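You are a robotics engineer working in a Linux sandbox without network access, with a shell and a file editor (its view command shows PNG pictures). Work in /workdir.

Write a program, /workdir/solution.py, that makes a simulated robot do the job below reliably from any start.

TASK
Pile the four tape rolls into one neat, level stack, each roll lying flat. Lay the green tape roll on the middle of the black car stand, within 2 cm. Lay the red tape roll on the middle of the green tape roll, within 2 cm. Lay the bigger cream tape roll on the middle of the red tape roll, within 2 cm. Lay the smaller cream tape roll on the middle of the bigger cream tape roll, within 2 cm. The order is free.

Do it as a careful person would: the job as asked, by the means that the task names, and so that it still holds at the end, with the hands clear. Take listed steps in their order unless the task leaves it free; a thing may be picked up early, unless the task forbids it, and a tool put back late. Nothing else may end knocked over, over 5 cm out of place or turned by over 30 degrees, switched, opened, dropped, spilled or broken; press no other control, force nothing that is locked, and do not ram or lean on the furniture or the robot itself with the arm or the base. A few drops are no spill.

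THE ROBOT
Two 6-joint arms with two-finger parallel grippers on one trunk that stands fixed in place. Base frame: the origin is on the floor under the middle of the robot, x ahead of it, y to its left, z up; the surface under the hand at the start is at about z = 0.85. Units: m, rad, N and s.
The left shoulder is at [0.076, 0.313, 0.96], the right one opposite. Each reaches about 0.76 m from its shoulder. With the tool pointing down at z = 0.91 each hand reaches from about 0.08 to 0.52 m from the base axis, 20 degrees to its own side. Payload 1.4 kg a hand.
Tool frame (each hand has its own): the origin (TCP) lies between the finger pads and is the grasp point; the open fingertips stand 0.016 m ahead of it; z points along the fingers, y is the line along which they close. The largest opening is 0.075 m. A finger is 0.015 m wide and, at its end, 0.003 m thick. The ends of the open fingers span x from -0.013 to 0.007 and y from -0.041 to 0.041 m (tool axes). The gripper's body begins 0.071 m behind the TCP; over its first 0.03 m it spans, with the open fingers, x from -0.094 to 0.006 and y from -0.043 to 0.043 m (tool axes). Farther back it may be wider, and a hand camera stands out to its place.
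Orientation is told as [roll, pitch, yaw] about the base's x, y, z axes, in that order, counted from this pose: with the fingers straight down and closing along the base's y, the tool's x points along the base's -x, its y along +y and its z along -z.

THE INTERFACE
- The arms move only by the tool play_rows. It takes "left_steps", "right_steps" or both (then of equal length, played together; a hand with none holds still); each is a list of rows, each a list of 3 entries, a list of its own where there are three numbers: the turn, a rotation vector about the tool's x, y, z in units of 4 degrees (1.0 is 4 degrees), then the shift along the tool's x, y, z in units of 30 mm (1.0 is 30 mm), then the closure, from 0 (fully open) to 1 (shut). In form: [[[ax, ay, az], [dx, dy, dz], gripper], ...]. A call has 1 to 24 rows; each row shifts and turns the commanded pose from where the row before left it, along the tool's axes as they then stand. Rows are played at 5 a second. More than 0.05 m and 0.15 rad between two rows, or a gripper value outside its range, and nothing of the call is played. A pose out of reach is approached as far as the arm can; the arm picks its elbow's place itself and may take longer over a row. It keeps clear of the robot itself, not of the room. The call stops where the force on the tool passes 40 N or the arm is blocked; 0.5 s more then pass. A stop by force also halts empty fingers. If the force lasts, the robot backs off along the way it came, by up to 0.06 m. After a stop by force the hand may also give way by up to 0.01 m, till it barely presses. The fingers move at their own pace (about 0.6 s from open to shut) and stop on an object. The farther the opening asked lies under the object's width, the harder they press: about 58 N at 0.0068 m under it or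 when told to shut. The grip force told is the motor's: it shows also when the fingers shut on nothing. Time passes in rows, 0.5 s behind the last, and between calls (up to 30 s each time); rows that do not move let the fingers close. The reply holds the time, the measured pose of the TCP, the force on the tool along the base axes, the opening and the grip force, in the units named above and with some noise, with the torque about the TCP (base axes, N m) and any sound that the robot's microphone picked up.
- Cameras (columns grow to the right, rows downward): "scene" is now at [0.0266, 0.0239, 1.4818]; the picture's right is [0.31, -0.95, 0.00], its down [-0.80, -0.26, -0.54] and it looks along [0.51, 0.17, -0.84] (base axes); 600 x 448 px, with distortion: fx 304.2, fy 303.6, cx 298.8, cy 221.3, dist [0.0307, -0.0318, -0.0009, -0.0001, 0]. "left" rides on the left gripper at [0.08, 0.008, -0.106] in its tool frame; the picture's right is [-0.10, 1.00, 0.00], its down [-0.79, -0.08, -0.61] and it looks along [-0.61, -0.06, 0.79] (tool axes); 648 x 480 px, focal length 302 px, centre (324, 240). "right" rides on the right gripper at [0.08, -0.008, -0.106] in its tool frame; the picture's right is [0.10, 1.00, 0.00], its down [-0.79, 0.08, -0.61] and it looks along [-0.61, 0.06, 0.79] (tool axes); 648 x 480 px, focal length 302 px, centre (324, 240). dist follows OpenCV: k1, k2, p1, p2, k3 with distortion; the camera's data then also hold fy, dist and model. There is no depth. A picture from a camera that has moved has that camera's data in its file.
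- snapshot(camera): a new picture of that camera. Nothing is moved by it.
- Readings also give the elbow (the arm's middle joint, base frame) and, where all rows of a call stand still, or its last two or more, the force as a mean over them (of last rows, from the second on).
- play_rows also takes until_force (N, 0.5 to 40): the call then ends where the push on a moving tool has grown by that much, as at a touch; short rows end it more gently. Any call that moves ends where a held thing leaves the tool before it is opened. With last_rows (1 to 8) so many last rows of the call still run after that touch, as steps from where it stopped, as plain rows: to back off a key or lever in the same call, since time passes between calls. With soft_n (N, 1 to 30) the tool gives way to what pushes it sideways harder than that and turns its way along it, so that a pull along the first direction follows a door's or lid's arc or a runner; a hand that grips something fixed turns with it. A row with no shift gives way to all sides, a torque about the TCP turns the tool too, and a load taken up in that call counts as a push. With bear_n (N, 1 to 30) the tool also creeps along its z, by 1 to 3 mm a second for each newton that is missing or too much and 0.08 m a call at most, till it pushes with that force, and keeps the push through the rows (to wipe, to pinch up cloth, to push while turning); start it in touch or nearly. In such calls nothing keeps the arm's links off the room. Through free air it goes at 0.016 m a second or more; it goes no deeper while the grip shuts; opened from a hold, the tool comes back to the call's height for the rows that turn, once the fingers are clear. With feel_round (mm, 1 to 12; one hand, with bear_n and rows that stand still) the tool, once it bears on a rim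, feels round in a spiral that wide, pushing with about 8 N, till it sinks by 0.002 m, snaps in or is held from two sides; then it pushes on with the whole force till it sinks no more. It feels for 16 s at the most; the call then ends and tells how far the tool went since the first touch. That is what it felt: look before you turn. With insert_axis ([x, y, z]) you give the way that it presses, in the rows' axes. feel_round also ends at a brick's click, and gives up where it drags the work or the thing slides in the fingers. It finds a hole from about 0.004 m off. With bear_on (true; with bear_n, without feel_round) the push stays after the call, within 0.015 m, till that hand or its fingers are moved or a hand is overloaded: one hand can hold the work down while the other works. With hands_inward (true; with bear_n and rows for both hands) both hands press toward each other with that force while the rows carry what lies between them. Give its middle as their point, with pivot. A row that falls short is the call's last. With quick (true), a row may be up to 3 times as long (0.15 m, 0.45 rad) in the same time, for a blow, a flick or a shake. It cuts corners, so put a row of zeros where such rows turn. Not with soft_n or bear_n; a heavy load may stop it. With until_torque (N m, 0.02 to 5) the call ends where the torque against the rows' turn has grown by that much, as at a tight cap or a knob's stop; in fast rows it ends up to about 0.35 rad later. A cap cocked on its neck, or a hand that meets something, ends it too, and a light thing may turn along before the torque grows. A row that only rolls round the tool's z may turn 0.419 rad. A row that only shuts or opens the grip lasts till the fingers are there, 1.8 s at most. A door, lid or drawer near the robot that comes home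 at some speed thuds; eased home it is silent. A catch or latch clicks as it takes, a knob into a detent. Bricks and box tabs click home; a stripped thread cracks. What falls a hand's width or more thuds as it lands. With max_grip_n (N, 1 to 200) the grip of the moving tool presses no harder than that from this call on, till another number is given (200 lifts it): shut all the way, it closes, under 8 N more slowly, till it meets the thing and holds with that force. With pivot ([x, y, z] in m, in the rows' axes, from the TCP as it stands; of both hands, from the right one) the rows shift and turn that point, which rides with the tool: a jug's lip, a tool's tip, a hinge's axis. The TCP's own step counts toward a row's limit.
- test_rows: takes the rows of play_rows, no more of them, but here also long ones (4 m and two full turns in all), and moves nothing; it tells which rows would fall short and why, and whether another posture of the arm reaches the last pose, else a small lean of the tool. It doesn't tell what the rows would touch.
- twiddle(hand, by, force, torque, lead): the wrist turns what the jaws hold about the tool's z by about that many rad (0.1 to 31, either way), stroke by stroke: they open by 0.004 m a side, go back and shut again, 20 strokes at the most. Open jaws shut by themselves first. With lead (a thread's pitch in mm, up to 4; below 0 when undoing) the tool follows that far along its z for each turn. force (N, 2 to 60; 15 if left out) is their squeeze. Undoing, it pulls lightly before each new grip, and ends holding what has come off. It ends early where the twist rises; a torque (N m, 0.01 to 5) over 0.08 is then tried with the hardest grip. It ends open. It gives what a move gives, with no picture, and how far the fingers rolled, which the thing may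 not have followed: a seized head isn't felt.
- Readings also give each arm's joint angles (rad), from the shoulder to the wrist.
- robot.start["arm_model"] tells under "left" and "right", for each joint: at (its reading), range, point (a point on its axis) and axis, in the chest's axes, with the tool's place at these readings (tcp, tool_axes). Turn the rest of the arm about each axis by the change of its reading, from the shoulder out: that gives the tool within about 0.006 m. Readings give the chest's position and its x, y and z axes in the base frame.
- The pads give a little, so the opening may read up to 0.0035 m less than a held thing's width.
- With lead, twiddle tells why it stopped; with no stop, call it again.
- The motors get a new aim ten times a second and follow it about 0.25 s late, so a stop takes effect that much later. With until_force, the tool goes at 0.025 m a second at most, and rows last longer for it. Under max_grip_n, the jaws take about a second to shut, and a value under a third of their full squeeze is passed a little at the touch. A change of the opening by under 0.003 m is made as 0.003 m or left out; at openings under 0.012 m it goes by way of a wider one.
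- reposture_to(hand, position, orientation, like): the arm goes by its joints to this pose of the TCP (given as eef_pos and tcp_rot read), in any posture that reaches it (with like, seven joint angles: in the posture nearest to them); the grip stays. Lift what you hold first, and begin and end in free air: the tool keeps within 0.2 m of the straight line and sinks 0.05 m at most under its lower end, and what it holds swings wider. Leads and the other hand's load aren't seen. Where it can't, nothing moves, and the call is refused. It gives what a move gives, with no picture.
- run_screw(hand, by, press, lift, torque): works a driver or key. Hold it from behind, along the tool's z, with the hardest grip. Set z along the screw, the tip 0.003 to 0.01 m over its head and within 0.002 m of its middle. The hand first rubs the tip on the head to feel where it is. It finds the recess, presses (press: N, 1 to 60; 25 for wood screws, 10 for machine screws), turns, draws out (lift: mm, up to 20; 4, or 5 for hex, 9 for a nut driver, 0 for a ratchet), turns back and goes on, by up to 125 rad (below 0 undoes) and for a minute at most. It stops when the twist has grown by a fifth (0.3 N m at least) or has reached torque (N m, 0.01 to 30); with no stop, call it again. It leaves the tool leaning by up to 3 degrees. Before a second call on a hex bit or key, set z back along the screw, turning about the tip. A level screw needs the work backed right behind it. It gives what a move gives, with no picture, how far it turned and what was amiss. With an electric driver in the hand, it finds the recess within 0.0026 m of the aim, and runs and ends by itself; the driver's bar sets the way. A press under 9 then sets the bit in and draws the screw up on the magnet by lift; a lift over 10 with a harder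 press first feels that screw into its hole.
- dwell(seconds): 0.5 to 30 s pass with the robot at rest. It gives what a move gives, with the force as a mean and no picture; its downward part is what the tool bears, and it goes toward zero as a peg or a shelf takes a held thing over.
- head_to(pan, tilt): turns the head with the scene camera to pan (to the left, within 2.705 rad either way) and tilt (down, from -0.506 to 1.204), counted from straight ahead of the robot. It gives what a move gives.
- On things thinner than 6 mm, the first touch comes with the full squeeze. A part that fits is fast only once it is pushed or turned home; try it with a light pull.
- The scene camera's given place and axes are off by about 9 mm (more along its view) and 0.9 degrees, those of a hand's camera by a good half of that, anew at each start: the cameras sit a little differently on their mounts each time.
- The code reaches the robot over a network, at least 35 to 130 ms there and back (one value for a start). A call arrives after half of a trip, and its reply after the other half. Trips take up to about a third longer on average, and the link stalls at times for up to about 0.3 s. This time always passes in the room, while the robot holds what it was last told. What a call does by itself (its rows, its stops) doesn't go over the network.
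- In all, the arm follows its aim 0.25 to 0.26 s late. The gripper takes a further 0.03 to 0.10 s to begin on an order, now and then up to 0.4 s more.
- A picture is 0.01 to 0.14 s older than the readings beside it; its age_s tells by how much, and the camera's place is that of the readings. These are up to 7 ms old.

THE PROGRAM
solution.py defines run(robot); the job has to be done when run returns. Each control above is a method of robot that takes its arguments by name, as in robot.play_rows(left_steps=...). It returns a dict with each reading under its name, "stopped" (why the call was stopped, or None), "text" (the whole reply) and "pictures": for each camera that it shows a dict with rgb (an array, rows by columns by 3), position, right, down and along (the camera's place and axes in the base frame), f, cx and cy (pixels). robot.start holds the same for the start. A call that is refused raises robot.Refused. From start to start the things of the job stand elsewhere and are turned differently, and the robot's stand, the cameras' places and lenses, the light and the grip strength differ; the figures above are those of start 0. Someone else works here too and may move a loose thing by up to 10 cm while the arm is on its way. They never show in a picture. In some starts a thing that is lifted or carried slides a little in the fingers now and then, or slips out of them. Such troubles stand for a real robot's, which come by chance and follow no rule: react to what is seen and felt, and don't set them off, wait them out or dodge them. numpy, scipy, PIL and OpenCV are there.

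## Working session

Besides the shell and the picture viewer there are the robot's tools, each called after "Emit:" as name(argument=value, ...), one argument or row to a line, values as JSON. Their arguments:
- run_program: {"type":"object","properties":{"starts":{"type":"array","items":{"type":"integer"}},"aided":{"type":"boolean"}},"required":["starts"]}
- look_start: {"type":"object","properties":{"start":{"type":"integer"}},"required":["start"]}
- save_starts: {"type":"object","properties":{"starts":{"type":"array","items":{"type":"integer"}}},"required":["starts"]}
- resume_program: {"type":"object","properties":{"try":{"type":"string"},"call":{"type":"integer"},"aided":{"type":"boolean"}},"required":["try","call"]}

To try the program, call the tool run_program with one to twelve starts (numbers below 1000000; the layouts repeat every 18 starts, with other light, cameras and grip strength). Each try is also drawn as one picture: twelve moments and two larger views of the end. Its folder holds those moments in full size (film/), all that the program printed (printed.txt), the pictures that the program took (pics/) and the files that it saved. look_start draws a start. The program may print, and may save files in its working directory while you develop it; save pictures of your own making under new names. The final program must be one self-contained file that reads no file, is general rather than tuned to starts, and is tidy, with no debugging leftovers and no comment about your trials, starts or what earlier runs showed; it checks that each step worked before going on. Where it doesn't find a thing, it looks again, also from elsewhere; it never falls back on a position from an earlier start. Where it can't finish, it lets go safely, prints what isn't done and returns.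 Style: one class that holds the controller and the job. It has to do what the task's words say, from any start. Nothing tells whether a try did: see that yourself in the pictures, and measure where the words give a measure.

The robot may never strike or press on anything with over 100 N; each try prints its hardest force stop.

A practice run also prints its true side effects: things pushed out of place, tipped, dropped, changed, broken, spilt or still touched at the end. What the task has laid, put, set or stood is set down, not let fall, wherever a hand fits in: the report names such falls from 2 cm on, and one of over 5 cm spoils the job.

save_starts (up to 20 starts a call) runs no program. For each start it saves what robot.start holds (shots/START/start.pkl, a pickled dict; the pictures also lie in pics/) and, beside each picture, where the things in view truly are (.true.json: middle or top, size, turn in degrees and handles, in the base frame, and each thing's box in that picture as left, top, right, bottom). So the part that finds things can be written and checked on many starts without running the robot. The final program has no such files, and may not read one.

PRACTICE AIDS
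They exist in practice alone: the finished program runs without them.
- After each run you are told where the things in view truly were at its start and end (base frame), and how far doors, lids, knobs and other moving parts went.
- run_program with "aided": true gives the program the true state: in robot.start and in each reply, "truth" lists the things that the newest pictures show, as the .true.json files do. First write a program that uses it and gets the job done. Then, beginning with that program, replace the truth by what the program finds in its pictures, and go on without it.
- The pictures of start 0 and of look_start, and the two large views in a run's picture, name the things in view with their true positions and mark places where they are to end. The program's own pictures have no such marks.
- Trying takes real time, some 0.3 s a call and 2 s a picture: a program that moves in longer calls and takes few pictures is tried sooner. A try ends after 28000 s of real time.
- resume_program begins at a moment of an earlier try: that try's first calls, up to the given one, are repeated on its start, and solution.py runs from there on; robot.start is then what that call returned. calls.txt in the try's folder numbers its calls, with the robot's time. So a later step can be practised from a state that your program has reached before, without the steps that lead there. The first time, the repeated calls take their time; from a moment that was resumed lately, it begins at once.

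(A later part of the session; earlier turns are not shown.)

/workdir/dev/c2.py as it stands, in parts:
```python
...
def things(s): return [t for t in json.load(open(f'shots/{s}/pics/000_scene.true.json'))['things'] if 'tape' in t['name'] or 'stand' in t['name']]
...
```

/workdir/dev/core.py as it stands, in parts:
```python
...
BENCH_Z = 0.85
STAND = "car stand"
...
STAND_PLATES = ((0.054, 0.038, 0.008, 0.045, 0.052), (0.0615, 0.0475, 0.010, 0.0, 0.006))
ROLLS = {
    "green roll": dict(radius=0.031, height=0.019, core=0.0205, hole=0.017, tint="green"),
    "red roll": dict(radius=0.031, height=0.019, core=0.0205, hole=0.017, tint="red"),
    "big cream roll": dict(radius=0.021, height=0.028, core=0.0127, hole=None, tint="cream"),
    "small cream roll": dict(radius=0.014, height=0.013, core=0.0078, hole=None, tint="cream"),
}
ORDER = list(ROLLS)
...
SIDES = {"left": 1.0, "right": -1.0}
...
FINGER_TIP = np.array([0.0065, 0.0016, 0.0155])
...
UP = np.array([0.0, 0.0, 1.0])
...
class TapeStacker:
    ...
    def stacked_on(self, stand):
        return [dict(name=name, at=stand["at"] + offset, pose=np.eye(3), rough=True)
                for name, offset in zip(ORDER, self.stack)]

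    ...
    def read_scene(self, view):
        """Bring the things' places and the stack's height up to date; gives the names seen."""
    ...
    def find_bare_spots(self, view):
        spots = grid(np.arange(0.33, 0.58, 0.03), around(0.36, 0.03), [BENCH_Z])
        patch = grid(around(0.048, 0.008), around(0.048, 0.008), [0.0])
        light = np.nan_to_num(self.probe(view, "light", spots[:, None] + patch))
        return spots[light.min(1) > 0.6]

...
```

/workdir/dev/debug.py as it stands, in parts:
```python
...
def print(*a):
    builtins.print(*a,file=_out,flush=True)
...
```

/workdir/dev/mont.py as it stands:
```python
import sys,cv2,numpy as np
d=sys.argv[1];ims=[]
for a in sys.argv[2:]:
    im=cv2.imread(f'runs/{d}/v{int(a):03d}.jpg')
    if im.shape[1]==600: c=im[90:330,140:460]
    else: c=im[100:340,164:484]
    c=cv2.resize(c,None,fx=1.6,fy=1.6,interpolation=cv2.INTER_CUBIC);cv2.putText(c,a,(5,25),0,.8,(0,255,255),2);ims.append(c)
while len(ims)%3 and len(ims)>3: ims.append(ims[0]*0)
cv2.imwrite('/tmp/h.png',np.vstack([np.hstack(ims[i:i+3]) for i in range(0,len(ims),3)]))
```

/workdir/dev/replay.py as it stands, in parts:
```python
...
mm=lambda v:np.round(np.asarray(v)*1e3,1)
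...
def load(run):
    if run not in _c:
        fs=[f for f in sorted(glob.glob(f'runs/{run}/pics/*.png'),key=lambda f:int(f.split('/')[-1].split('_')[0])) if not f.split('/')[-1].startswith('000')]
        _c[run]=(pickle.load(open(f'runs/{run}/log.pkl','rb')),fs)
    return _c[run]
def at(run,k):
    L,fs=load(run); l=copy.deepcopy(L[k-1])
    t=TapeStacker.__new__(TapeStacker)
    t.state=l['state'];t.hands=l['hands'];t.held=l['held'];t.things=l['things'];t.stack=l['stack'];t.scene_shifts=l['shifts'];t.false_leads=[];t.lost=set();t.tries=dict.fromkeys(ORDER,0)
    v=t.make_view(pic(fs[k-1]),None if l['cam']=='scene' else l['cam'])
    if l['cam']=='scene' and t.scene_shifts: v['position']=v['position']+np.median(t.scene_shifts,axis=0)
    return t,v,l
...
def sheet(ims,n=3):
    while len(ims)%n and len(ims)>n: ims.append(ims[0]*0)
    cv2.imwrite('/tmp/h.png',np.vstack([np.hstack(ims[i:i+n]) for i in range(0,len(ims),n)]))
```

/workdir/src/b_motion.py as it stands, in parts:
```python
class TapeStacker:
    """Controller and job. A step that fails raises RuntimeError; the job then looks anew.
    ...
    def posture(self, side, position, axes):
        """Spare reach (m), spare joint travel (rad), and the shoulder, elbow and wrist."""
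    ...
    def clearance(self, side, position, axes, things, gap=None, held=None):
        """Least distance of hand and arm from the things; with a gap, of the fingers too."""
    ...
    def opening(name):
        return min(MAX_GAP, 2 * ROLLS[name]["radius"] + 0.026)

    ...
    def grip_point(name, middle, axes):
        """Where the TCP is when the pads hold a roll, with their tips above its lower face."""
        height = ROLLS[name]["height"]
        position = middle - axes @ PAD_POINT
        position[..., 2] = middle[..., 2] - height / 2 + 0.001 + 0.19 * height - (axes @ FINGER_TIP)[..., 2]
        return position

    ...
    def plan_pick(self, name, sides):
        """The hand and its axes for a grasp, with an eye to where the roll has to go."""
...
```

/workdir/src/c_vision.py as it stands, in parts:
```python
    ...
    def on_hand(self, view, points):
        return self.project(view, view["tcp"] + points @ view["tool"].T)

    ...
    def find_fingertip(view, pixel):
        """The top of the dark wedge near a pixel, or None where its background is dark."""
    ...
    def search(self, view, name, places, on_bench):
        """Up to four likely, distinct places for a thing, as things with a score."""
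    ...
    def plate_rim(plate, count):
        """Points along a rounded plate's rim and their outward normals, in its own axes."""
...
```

```bash
cd /workdir; cat > dev/drops.py <<'E'
import sys,glob,re
for d in sorted(glob.glob(f'runs/{sys.argv[1]}_start*'),key=lambda s:int(s.split('start')[1])):
    L=open(d+'/out.txt').read().split('\n'); print(d[5:]); pend=None;k=''
    for l in L:
        if l.startswith(' #'): k=l.split()[0]
        m=re.search(r'DROP (\w+).* at (.*)',l)
        if m: pend=m.groups()
        elif pend and ' scene [' in l and l.startswith(' #'):
            tr=eval(l.split(' scene ')[1]); c=[t for t in tr if t[0]=='c']
            print('  ',k,*pend,'->',' '.join('%s(%.3f,%.3f,%.3f)'%t for t in tr if t[0] in {'green':'ic','red':'ic','big':'mc','small':'lc'}[pend[0]])); pend=None
        elif re.search('Looking again|Not done|Trouble|Error|no longer|place .array|hand search|drag|topple|four rolls',l) and 'slipped' not in l: print('        ',k,l.strip()[:110])
E
python3 dev/drops.py 015
```

```text
015_start18
   #7 green [0.4697, -0.0017, 0.9684] -> i(0.468,0.000,0.911) c(0.474,-0.004,0.876) i(0.534,0.210,0.859)
   #27 red [0.4508, 0.014, 1.0118] -> i(0.476,-0.008,0.911) c(0.474,-0.004,0.876) i(0.412,0.132,0.859)
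         #47 Looking again: the left arm stopped: injected drop.
   #48 big [0.4744, -0.0066, 0.9717] -> c(0.474,-0.004,0.876) m(0.385,0.300,0.964)
   #59 small [0.5471, -0.1219, 1.0546] -> c(0.474,-0.004,0.876) l(0.551,-0.121,0.856)
         #72 The four rolls are stacked on the car stand.
015_start19
   #7 green [0.3697, -0.1028, 0.9948] -> i(0.373,-0.114,0.911) c(0.400,-0.109,0.876) i(0.529,0.133,0.859)
   #24 red [0.3795, -0.0778, 1.0188] -> i(0.400,-0.112,0.911) c(0.400,-0.109,0.876) i(0.771,1.212,0.031)
         #26 !! hand search red roll
         #32 Not done: aborted
015_start20
         #4 Looking again: the grasp missed the green roll.
         #9 Looking again: the green roll can't be made out in the fingers.
   #10 green [0.3901, 0.2937, 0.9725] -> i(0.377,0.240,0.859) c(0.455,0.006,0.876) i(0.515,0.193,0.859)
   #27 red [0.4332, 0.0283, 1.0209] -> i(0.458,0.007,0.911) c(0.455,0.006,0.876) i(0.440,0.130,0.859)
   #44 big [0.4374, -0.021, 1.0306] -> c(0.455,0.006,0.876) m(0.399,-0.059,0.864)
   #61 small [0.4867, -0.0966, 1.063] -> c(0.455,0.006,0.876) l(0.505,-0.120,0.856)
         #73 The four rolls are stacked on the car stand.
015_start21
   #7 green [0.4436, 0.2408, 0.9927] -> i(0.438,0.243,0.859) c(0.370,0.056,0.876) i(0.543,0.217,0.859)
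   #28 red [0.376, 0.0602, 0.9623] -> i(0.374,0.057,0.911) c(0.371,0.057,0.876) i(0.374,0.054,0.930)
   #45 big [0.3519, 0.0748, 1.0265] -> c(0.371,0.057,0.876) m(-0.174,0.481,0.020)
         #47 !! hand search big cream roll
         #53 Not done: aborted
015_start22
   #6 green [0.4616, 0.1658, 0.9627] -> i(0.467,0.168,0.859) c(0.462,-0.018,0.876) i(0.573,0.205,0.859)
         #20 Looking again: the left arm stopped: stopped in row 9 (left hand): the held thing left the tool; the commanded
   #21 red [0.4936, 0.075, 0.9801] -> i(0.462,-0.022,0.911) c(0.462,-0.018,0.876) i(0.514,0.099,0.859)
   #42 big [0.4545, -0.0012, 1.0333] -> c(0.462,-0.018,0.876) m(0.621,0.048,0.870)
         #44 !! hand search big cream roll
         #50 Not done: aborted
015_start23
         #6 Looking again: the right arm stopped: stopped in row 5 (right hand): the held thing left the tool; the command
   #7 green [0.375, 0.0497, 0.9652] -> i(0.380,0.040,0.859) c(0.378,-0.099,0.876) i(0.598,0.076,0.859)
   #27 red [0.359, -0.0668, 1.0101] -> i(0.378,-0.096,0.911) c(0.378,-0.099,0.876) i(0.415,0.077,0.859)
   #45 big [0.3691, -0.0915, 1.0109] -> c(0.378,-0.099,0.876) m(0.369,-0.102,0.954)
   #61 small [0.6437, -0.1702, 0.9242] -> c(0.378,-0.099,0.876) l(0.643,-0.173,0.856)
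         #71 Looking again: the big cream roll is not where it was.
         #79 The four rolls are stacked on the car stand.
015_start26
   #6 green [0.3936, 0.1831, 0.9145] -> i(0.399,0.213,0.859) c(0.341,-0.052,0.876) i(0.544,0.236,0.859)
   #27 red [0.3405, -0.0497, 0.9658] -> i(0.341,-0.052,0.911) c(0.341,-0.052,0.876) i(0.339,-0.051,0.930)
         #45 Looking again: the left arm stopped: injected drop.
   #46 big [0.3406, -0.0494, 0.9737] -> c(0.341,-0.052,0.876) m(0.388,0.298,0.966)
   #61 small [0.3398, -0.0465, 1.0125] -> c(0.341,-0.052,0.876) l(0.339,-0.048,0.974)
         #71 The four rolls are stacked on the car stand.
015_start28
   #6 green [0.37, 0.0346, 0.9959] -> i(0.368,0.034,0.859) c(0.435,-0.178,0.876) i(0.576,0.098,0.859)
   #24 red [0.4378, -0.1737, 0.9608] -> i(0.436,-0.178,0.911) c(0.435,-0.178,0.876) i(0.438,-0.181,0.930)
   #42 big [0.4336, -0.1796, 0.988] -> c(0.435,-0.178,0.876) m(0.433,-0.179,0.954)
   #60 small [0.5539, -0.1848, 1.0531] -> c(0.435,-0.178,0.876) l(0.563,-0.185,0.856)
         #70 The four rolls are stacked on the car stand.
```

```bash
cd /workdir && awk '/^ #2 /,/^ #11 /' runs/015_start20/out.txt | cut -c1-220; echo ------; awk '/^ #68 /,/^ #73 /' runs/015_start23/out.txt | cut -c1-220; python3 dev/mont.py 015_start23 69 70 71
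```

```text
 #2 call 9 t=15 left tcp [0.3837 0.1743 0.9457] F [-3.4, 1.7, -2.0] gap 0.075
    green roll: [0.41   0.1555 0.8754] d [-2.7 -5.7 15.9] sl 0 sup 0.88 shown 1.00 sc 0.95 lean [ 0.8  3.2 -0.2] 
  plan green roll left tilt 18 swing 0
    nudge 1 err [-0.1 -0.7 -0.3] spare 152 F [0.2, 0.2, 2.8]
 #3 call 12 t=18 left tcp [0.4081 0.1558 0.9121] F [0.2, 0.2, 2.8] gap 0.075
    green roll: [0.4094 0.1564 0.8768] d [-0.7  0.8  1.4] sl 0 sup 0.86 shown 1.00 sc 0.95 lean [ 0.9  3.2 -0.3] 
    nudge 2 err [ 0.5 -0.6  1.2] spare 163 F [2.7, -1.5, -0.6]
 #4 call 15 t=22 left tcp [0.4082 0.1564 0.8897] F [2.7, -1.5, -0.6] gap 0.075
    green roll: [0.4099 0.1564 0.8772] d [0.5 0.  0.4] sl 0 sup 0.79 shown 1.00 sc 0.95 lean [ 1.1  3.1 -0.3] 
  gap 0.0 -> 0.0 5.2
  gap 0.075 -> 0.075 0.0
Looking again: the grasp missed the green roll.
 #5 call 20 t=33 scene [('i', 0.422, 0.158, 0.859), ('c', 0.455, 0.006, 0.876), ('i', 0.515, 0.193, 0.859), ('m', 0.623, -0.03, 0.864), ('l', 0.599, -0.116, 0.856)]
    scene 0 car s [ 0.449 -0.005  0.902] 1.00/1.00 | green [0.415 0.147 0.859] 0.74/0.98 | red r [0.508 0.183 0.859] 0.50/0.93 | big c [ 0.619 -0.04   0.864] 0.72/0.90 | small [ 0.595 -0.126  0.856] 0.45/0.80
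  plan green roll left tilt 18 swing 0
  gap 0.075 -> 0.075 0.0
 #6 call 23 t=40 left tcp [0.3893 0.1608 0.9468] F [-0.4, 1.4, -0.1] gap 0.075
    green roll: [0.4148 0.1471 0.8755] d [-0.5 -0.1 16.1] sl 0 sup 0.87 shown 1.00 sc 0.96 lean [ 0.9  3.2 -0.3] 
  plan green roll left tilt 18 swing 0
    nudge 1 err [-0.5  0.7 -0. ] spare 145 F [-0.6, 0.7, 1.2]
 #7 call 26 t=44 left tcp [0.4126 0.1486 0.912 ] F [-0.6, 0.7, 1.2] gap 0.075
    green roll: [0.4142 0.1473 0.8764] d [-0.6  0.2  0.8] sl 0 sup 0.88 shown 1.00 sc 0.96 lean [ 0.9  3.2 -0.3] 
    nudge 1 err [-0.7 -0.3 -1.1] spare 158 F [0.1, 0.3, 1.4]
 #8 call 28 t=46 left tcp [0.4117 0.1475 0.8872] F [0.1, 0.3, 1.4] gap 0.075
    green roll: [0.4145 0.1469 0.8767] d [ 0.3 -0.4  0.3] sl 0 sup 0.76 shown 1.00 sc 0.96 lean [ 1.1  3.  -0.4] 
  gap 0.0 -> 0.06 18.2
 #9 call 31 t=50 left tcp [0.4088 0.1492 0.9157] F [0.5, 0.3, -2.7] gap 0.06
Looking again: the green roll can't be made out in the fingers.
  !! DROP green roll at [0.3901, 0.2937, 0.9725]
Looking again: the green roll slipped out of the fingers.
 #10 call 36 t=61 scene [('i', 0.377, 0.24, 0.859), ('c', 0.455, 0.006, 0.876), ('i', 0.515, 0.193, 0.859), ('m', 0.623, -0.03, 0.864), ('l', 0.599, -0.116, 0.856)]
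    scene 0 car s [ 0.449 -0.005  0.902] 1.00/1.00 | green [0.369 0.229 0.859] 0.75/0.98 | red r [0.508 0.183 0.859] 0.51/0.92 | big c [ 0.619 -0.04   0.864] 0.73/0.90 | small [ 0.595 -0.126  0.856] 0.44/0.78
  plan green roll left tilt 18 swing 0
  gap 0.075 -> 0.0744 0.0
 #11 call 39 t=68 left tcp [0.3413 0.2372 0.9517] F [-1.5, 1.1, -0.6] gap 0.0744
------
 #68 call 240 t=375 right tcp [ 0.371  -0.0876  1.0015] F [0.5, 0.5, -2.2] gap 0.0258
    held [ 0.3708 -0.0878  0.9887] in tool [ 7.1 -0.  10.6] n [-0.552 -0.008 -0.834] tilt 0.9 sup 0.85
    big cream roll: [ 0.3725 -0.0875  0.9642] d [0.9 0.3 0. ] sl 0 sup 1.00 shown 0.64 sc 1.07 lean [ 1.6  5.  -0.8] 
    nudge 3 err [-0.6 -0.7 -3. ] spare 160 F [0.4, 0.9, -0.6]
 #69 call 244 t=380 right tcp [ 0.3721 -0.0877  1.0017] F [0.4, 0.9, -0.6] gap 0.0258
    held [ 0.3718 -0.088   0.989 ] in tool [ 7.2 -0.  10.5] n [-0.552 -0.008 -0.834] tilt 0.9 sup 0.84
    big cream roll: [ 0.3728 -0.0881  0.9642] d [ 0.2 -0.6 -0. ] sl 0 sup 0.97 shown 0.67 sc 1.07 lean [ 1.6  4.9 -0.8] 
    nudge 1 err [1.4 0.5 2. ] spare 166 F [2.7, 2.3, 2.4]
 #70 call 246 t=381 right tcp [ 0.3744 -0.0868  0.9984] F [2.7, 2.3, 2.4] gap 0.0258
    held [ 0.3709 -0.0896  0.9873] in tool [10.  -0.4  6.7] n [-0.564 -0.009 -0.826] tilt 0.5 sup 0.89
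    big cream roll: [ 0.3739 -0.088   0.9637] d [ 1.1  0.1 -0.5] sl 0 sup 0.84 shown 0.52 sc 1.07 lean [ 1.7  5.3 -0.9] 
    nudge 1 err [1.9 1.7 3.3] spare 168 F [-2.0, -1.3, 3.2]
 #71 call 248 t=383 right tcp [ 0.3794 -0.0828  0.9979] F [-2.0, -1.3, 3.2] gap 0.0258
    held [ 0.3758 -0.0858  0.9868] in tool [10.2 -0.4  6.4] n [-0.564 -0.01  -0.826] tilt 0.9 sup 0.91
Looking again: the big cream roll is not where it was.
 #72 call 251 t=388 scene [('i', 0.378, -0.096, 0.911), ('c', 0.378, -0.099, 0.876), ('i', 0.38, -0.095, 0.93), ('m', 0.38, -0.094, 0.954), ('l', 0.386, -0.298, 0.957)]
    scene 3 car s [ 0.375 -0.091  0.902] 0.87/0.78 | green [ 0.375 -0.088  0.912] 0.00/0.00 | red r [ 0.372 -0.089  0.931] 0.00/0.00 | big c [ 0.372 -0.089  0.954] 0.00/0.00
  place (None, np.float64(0.5939975314501593))
 #73 call 253 t=392 right tcp [ 0.3546 -0.0998  1.0534] F [2.1, 0.3, 0.4] gap 0.0258
```

View /tmp/h.png

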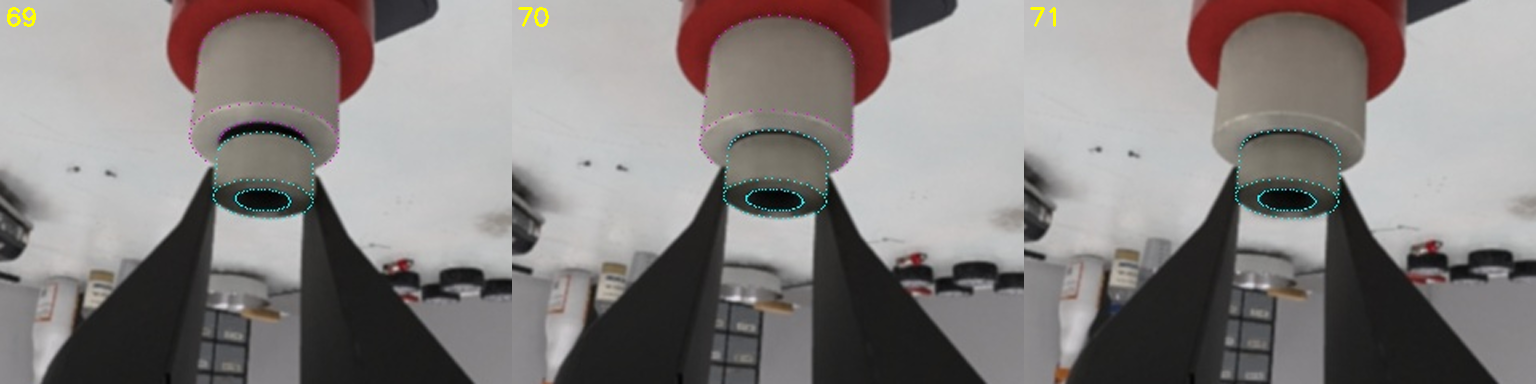

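```bash
cd /workdir && grep -c mount runs/015_start20/out.txt; grep mount runs/015_start20/out.txt | cut -c1-170 | head -5; cat > dev/t8.py <<'E'
exec(open('dev/replay.py').read())
run=sys.argv[1]; ims=[]
for k in map(int,sys.argv[2:]):
    t,v,l=at(run,k)
    tips=(FINGER_TIP+[0,v['gap']/2,0])*[[1,-1,1],[1,1,1]]
    px=t.on_hand(v,tips); seen=[t.find_fingertip(v,p) for p in px]
    print(k,px.round(1).tolist(),seen,len(t.hands[v['side']]['mount_shifts']))
    im=np.clip(v['image'][...,::-1]*190,0,255).astype(np.uint8).copy()
    for p in px: cv2.rectangle(im,tuple((p-40).astype(int).tolist()),tuple((p+40).astype(int).tolist()),(0,255,255)); cv2.circle(im,tuple(p.astype(int).tolist()),2,(0,0,255))
    ims.append(im)
sheet(ims,3)
E
python3 dev/t8.py 015_start20 2 3 4
```

```text
15
    green roll: [0.3789 0.2352 0.8602] d [9.7 5.9 0.8] sl 0 sup 0.92 shown 1.00 sc 0.98 lean [ 1.2  3.1 -0.4] mount [-1.8  6.1 16.7]
    car stand: [ 0.4566 -0.0045  0.9063] d [7.7 0.1 4.5] sl 0 sup 0.82 shown 0.65 sc 0.84 lean [ 0.1  1.7 -0. ] mount [-1.7  6.1 16.6]
    green roll: [ 0.4564 -0.0026  0.9163] d [ 1.5 -1.9 -1.9] sl 0 sup 0.96 shown 1.00 sc 0.99 lean [ 1.3  3.2 -0.5] mount [-1.7  6.1 16.6]
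    red roll: [0.5159 0.187  0.8601] d [3.6 3.5 0.6] sl 0 sup 0.79 shown 1.00 sc 0.88 lean [ 1.   3.5 -0.4] mount [-1.6  6.1 16.4]
    red roll: [0.441  0.1221 0.8619] d [0.6 2.6 2.4] sl 0 sup 0.74 shown 1.00 sc 0.85 lean [ 1.8  2.8 -0.8] mount [-1.5  6.2 16.2]
2 [[242.9, 211.1], [408.7, 197.0]] [None, None] 0
3 [[242.9, 211.1], [408.7, 197.0]] [None, None] 0
4 [[242.9, 211.1], [408.7, 197.0]] [array([220.  , 228.75]), None] 0
```

View /tmp/h.png

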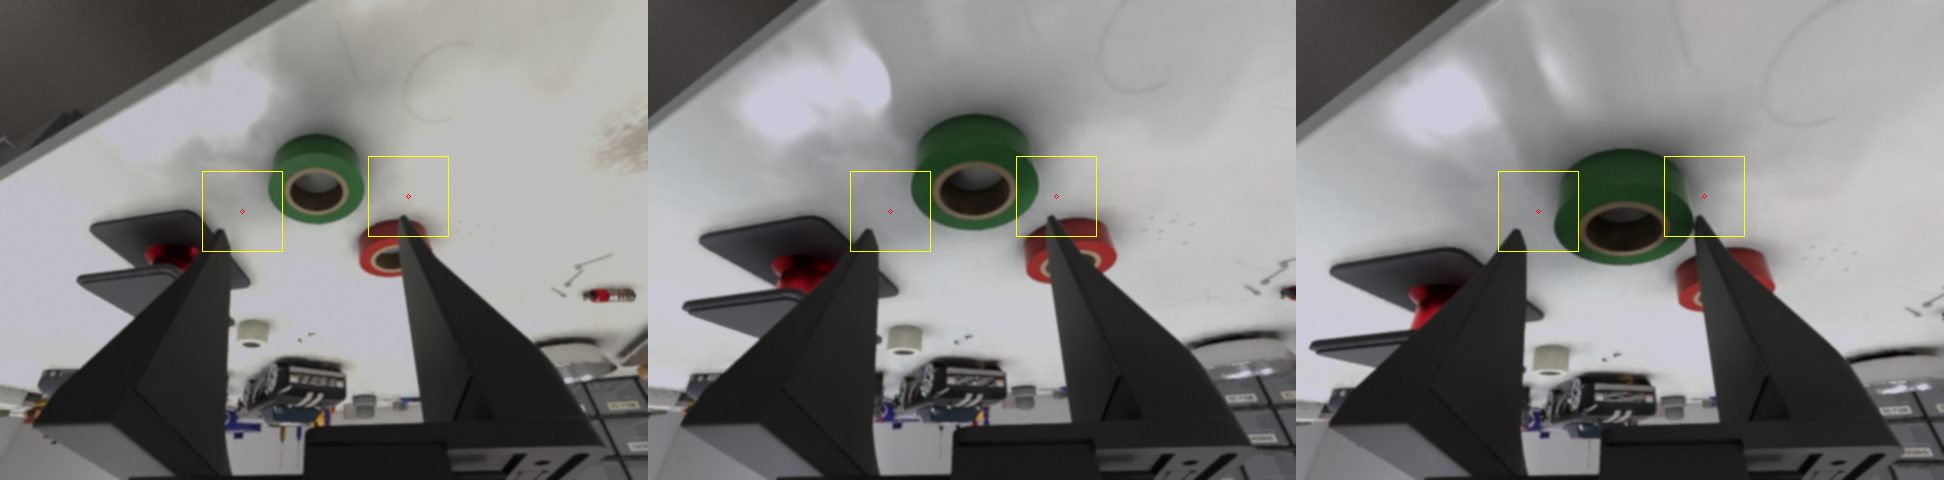

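```bash
cd /workdir && cat > dev/t9.py <<'E'
exec(open('dev/replay.py').read())
import os
rows=[];n0=0;n=0
for d in sorted(glob.glob('runs/0*_start*')):
    if not os.path.exists(d+'/log.pkl') or d[5:8] not in('005','006','011','014','015'): continue
    L=pickle.load(open(d+'/log.pkl','rb'))
    for side in SIDES:
        a=L[0]['hands'][side]['mount_shifts'];b=L[-1]['hands'][side]['mount_shifts']
        n+=1;n0+=len(a)>0
        if b: rows.append(np.r_[np.median(b,0),np.abs(np.array(b)-np.median(b,0)).max()])
rows=np.array(rows)*1e3
print(n,n0,rows.mean(0),rows.std(0),np.sort(np.linalg.norm(rows[:,:3],axis=1))[-6:],np.sort(rows[:,3])[-6:])
ok=0;tot=0
for f in sorted(glob.glob('shots/*/start.pkl')):
    st=pickle.load(open(f,'rb'))
    class R: start=st
    t=TapeStacker(R)
    print(f.split('/')[1],[ (mm(t.hands[s]['mount_shifts'][0]).tolist() if t.hands[s]['mount_shifts'] else None) for s in SIDES],end='; ')
E
python3 dev/t9.py
```

```text
72 65 [-1.0635 -0.0688  2.2428  0.6854] [4.3722 3.0115 5.0897 1.0335] [11.9382 13.0893 13.1434 14.1888 17.5376 17.9482] [1.6519 1.7935 1.8899 2.2297 3.9979 7.6263]
0 [[4.4, 3.2, -2.4], [-5.4, -1.7, 7.6]]; 1 [[4.9, 1.6, 1.2], [5.1, 4.0, -7.8]]; 10 [[-0.5, 3.4, 8.1], [0.0, 2.5, 2.3]]; 11 [[-3.7, -3.2, 4.6], [5.0, -2.5, -0.2]]; 12 [[-6.2, 3.0, 5.3], [3.4, -2.2, 2.5]]; 13 [[0.2, 3.1, -5.1], [-3.3, -5.8, -2.0]]; 14 [[-7.2, -0.0, 6.0], [-6.8, 4.0, 5.6]]; 15 [None, [0.1, 2.0, 1.0]]; 16 [[-7.7, -0.9, 7.8], None]; 17 [[-0.3, 3.7, 0.3], [2.7, 1.7, 1.6]]; 2 [[0.8, 0.4, 0.1], [-5.9, -0.7, 2.1]]; 3 [[-4.5, -0.0, -4.4], [-4.2, 0.8, -2.7]]; 4 [[-10.4, -1.2, 3.7], [-9.7, -1.3, 3.8]]; 5 [[-3.7, -0.5, 2.9], None]; 6 [[-0.2, -5.4, 5.6], [3.3, 2.5, -1.2]]; 7 [[6.2, 1.5, -5.6], [4.4, -1.2, -4.0]]; 8 [[2.1, -3.7, 2.4], [-2.6, 3.6, 0.3]]; 9 [[-7.0, 2.1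, 12.2], [3.2, -2.1, -7.4]]; 
```

```bash
cd /workdir && cat > dev/t10.py <<'E'
exec(open('dev/replay.py').read())
rng=np.random.default_rng(0)
runs=[d[5:] for d in sorted(glob.glob('runs/014_start*')+glob.glob('runs/015_start*'))]
res={n:[] for n in ORDER}
for run in runs[::2]:
    t,v,l=at(run,1); t.read_scene(v); t.bare_spots=t.find_bare_spots(v); base=copy.deepcopy(t.things)
    for i,n in enumerate(ORDER):
        for rep in range(8):
            t.things=copy.deepcopy(base); t.stack=[]; z=0
            for m in ORDER[:i]: t.stack.append(UP*(z+ROLLS[m]['height']/2)); z+=ROLLS[m]['height']
            t.things.update({x['name']:x for x in t.stacked_on(t.things[STAND])})
            rim,nor=t.plate_rim(STAND_PLATES[1],5); j=rng.integers(len(rim)); gap=rng.choice([0.002,0.015,0.03])
            S=t.things[STAND]; p=S['at']+S['pose']@(rim[j]+nor[j]*(gap+ROLLS[n]['radius'])); p[2]=BENCH_Z+ROLLS[n]['height']/2
            t.things[n]['at']=p
            side,axes=t.plan_pick(n,SIDES); pos=t.grip_point(n,p,axes)
            others=[x for k,x in t.things.items() if k!=n]
            res[n].append((gap,t.clearance(side,pos,axes,others),t.clearance(side,pos,axes,others,t.opening(n)),t.posture(side,pos,axes)[1]))
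for n in ORDER:
    r=np.array(res[n])
    for g in (0.002,0.015,0.03):
        q=r[r[:,0]==g]; print(n,g,len(q),'body',mm(np.sort(q[:,1])[:5]),'fingers',mm(np.sort(q[:,2])[:8]),'travel',np.sort(q[:,3])[:2].round(2))
E
python3 dev/t10.py
```

```text
green roll 0.002 22 body [ 9.1  9.7 19.5 21.8 23.5] fingers [ 3.2  3.9  5.3  8.6 16.6 16.6 17.4 18.2] travel [0.34 0.56]
green roll 0.015 21 body [ 8.3 16.8 20.7 28.3 29.9] fingers [ 8.  15.5 16.7 17.  17.6 21.2 22.  23.2] travel [0.42 0.59]
green roll 0.03 29 body [ 8.4 12.9 13.7 15.3 30.5] fingers [ 8.4  8.9  9.6 12.3 18.6 21.8 22.1 23.7] travel [0.46 0.48]
red roll 0.002 19 body [ 7.5  9.9 11.6 14.5 26.7] fingers [ 0.8  3.9  4.8  5.6  9.2  9.8  9.9 11. ] travel [0.55 0.55]
red roll 0.015 29 body [12.1 12.1 13.  13.  13.4] fingers [ 5.7  5.9  9.7 10.2 13.  16.7 18.9 20.8] travel [0.49 0.53]
red roll 0.03 24 body [11.6 16.2 17.4 20.6 26.5] fingers [11.6 16.2 17.4 20.6 22.4 22.8 23.3 23.4] travel [0.53 0.59]
big cream roll 0.002 19 body [ 4.4  8.1 16.4 18.7 19.9] fingers [ 3.9  4.4  8.1  9.4 11.1 11.6 12.5 12.5] travel [0.5  0.66]
big cream roll 0.015 18 body [ 5.3 10.7 11.4 15.1 16.9] fingers [ 4.5  5.3  6.5  9.  10.1 10.7 10.9 20.9] travel [0.35 0.55]
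big cream roll 0.03 35 body [ 7.2  7.2  7.9  8.  11.2] fingers [ 0.9  2.5  4.3  5.   5.5  7.2  7.9 10.2] travel [0.44 0.47]
small cream roll 0.002 21 body [-8.9  0.7  1.8  3.2  3.9] fingers [-15.  -14.6  -6.8  -5.8  -5.1  -2.6   0.7   4.2] travel [0.35 0.39]
small cream roll 0.015 21 body [ 6.6  8.3 14.6 14.8 16.5] fingers [-8.1 -0.9  6.6  8.3  9.1 10.1 11.1 12.1] travel [0.35 0.54]
small cream roll 0.03 30 body [-0.7 -0.6  3.2  5.6  5.9] fingers [-6.4 -6.2 -1.9  1.6  1.8  5.9  9.3 14.7] travel [0.5  0.55]
```

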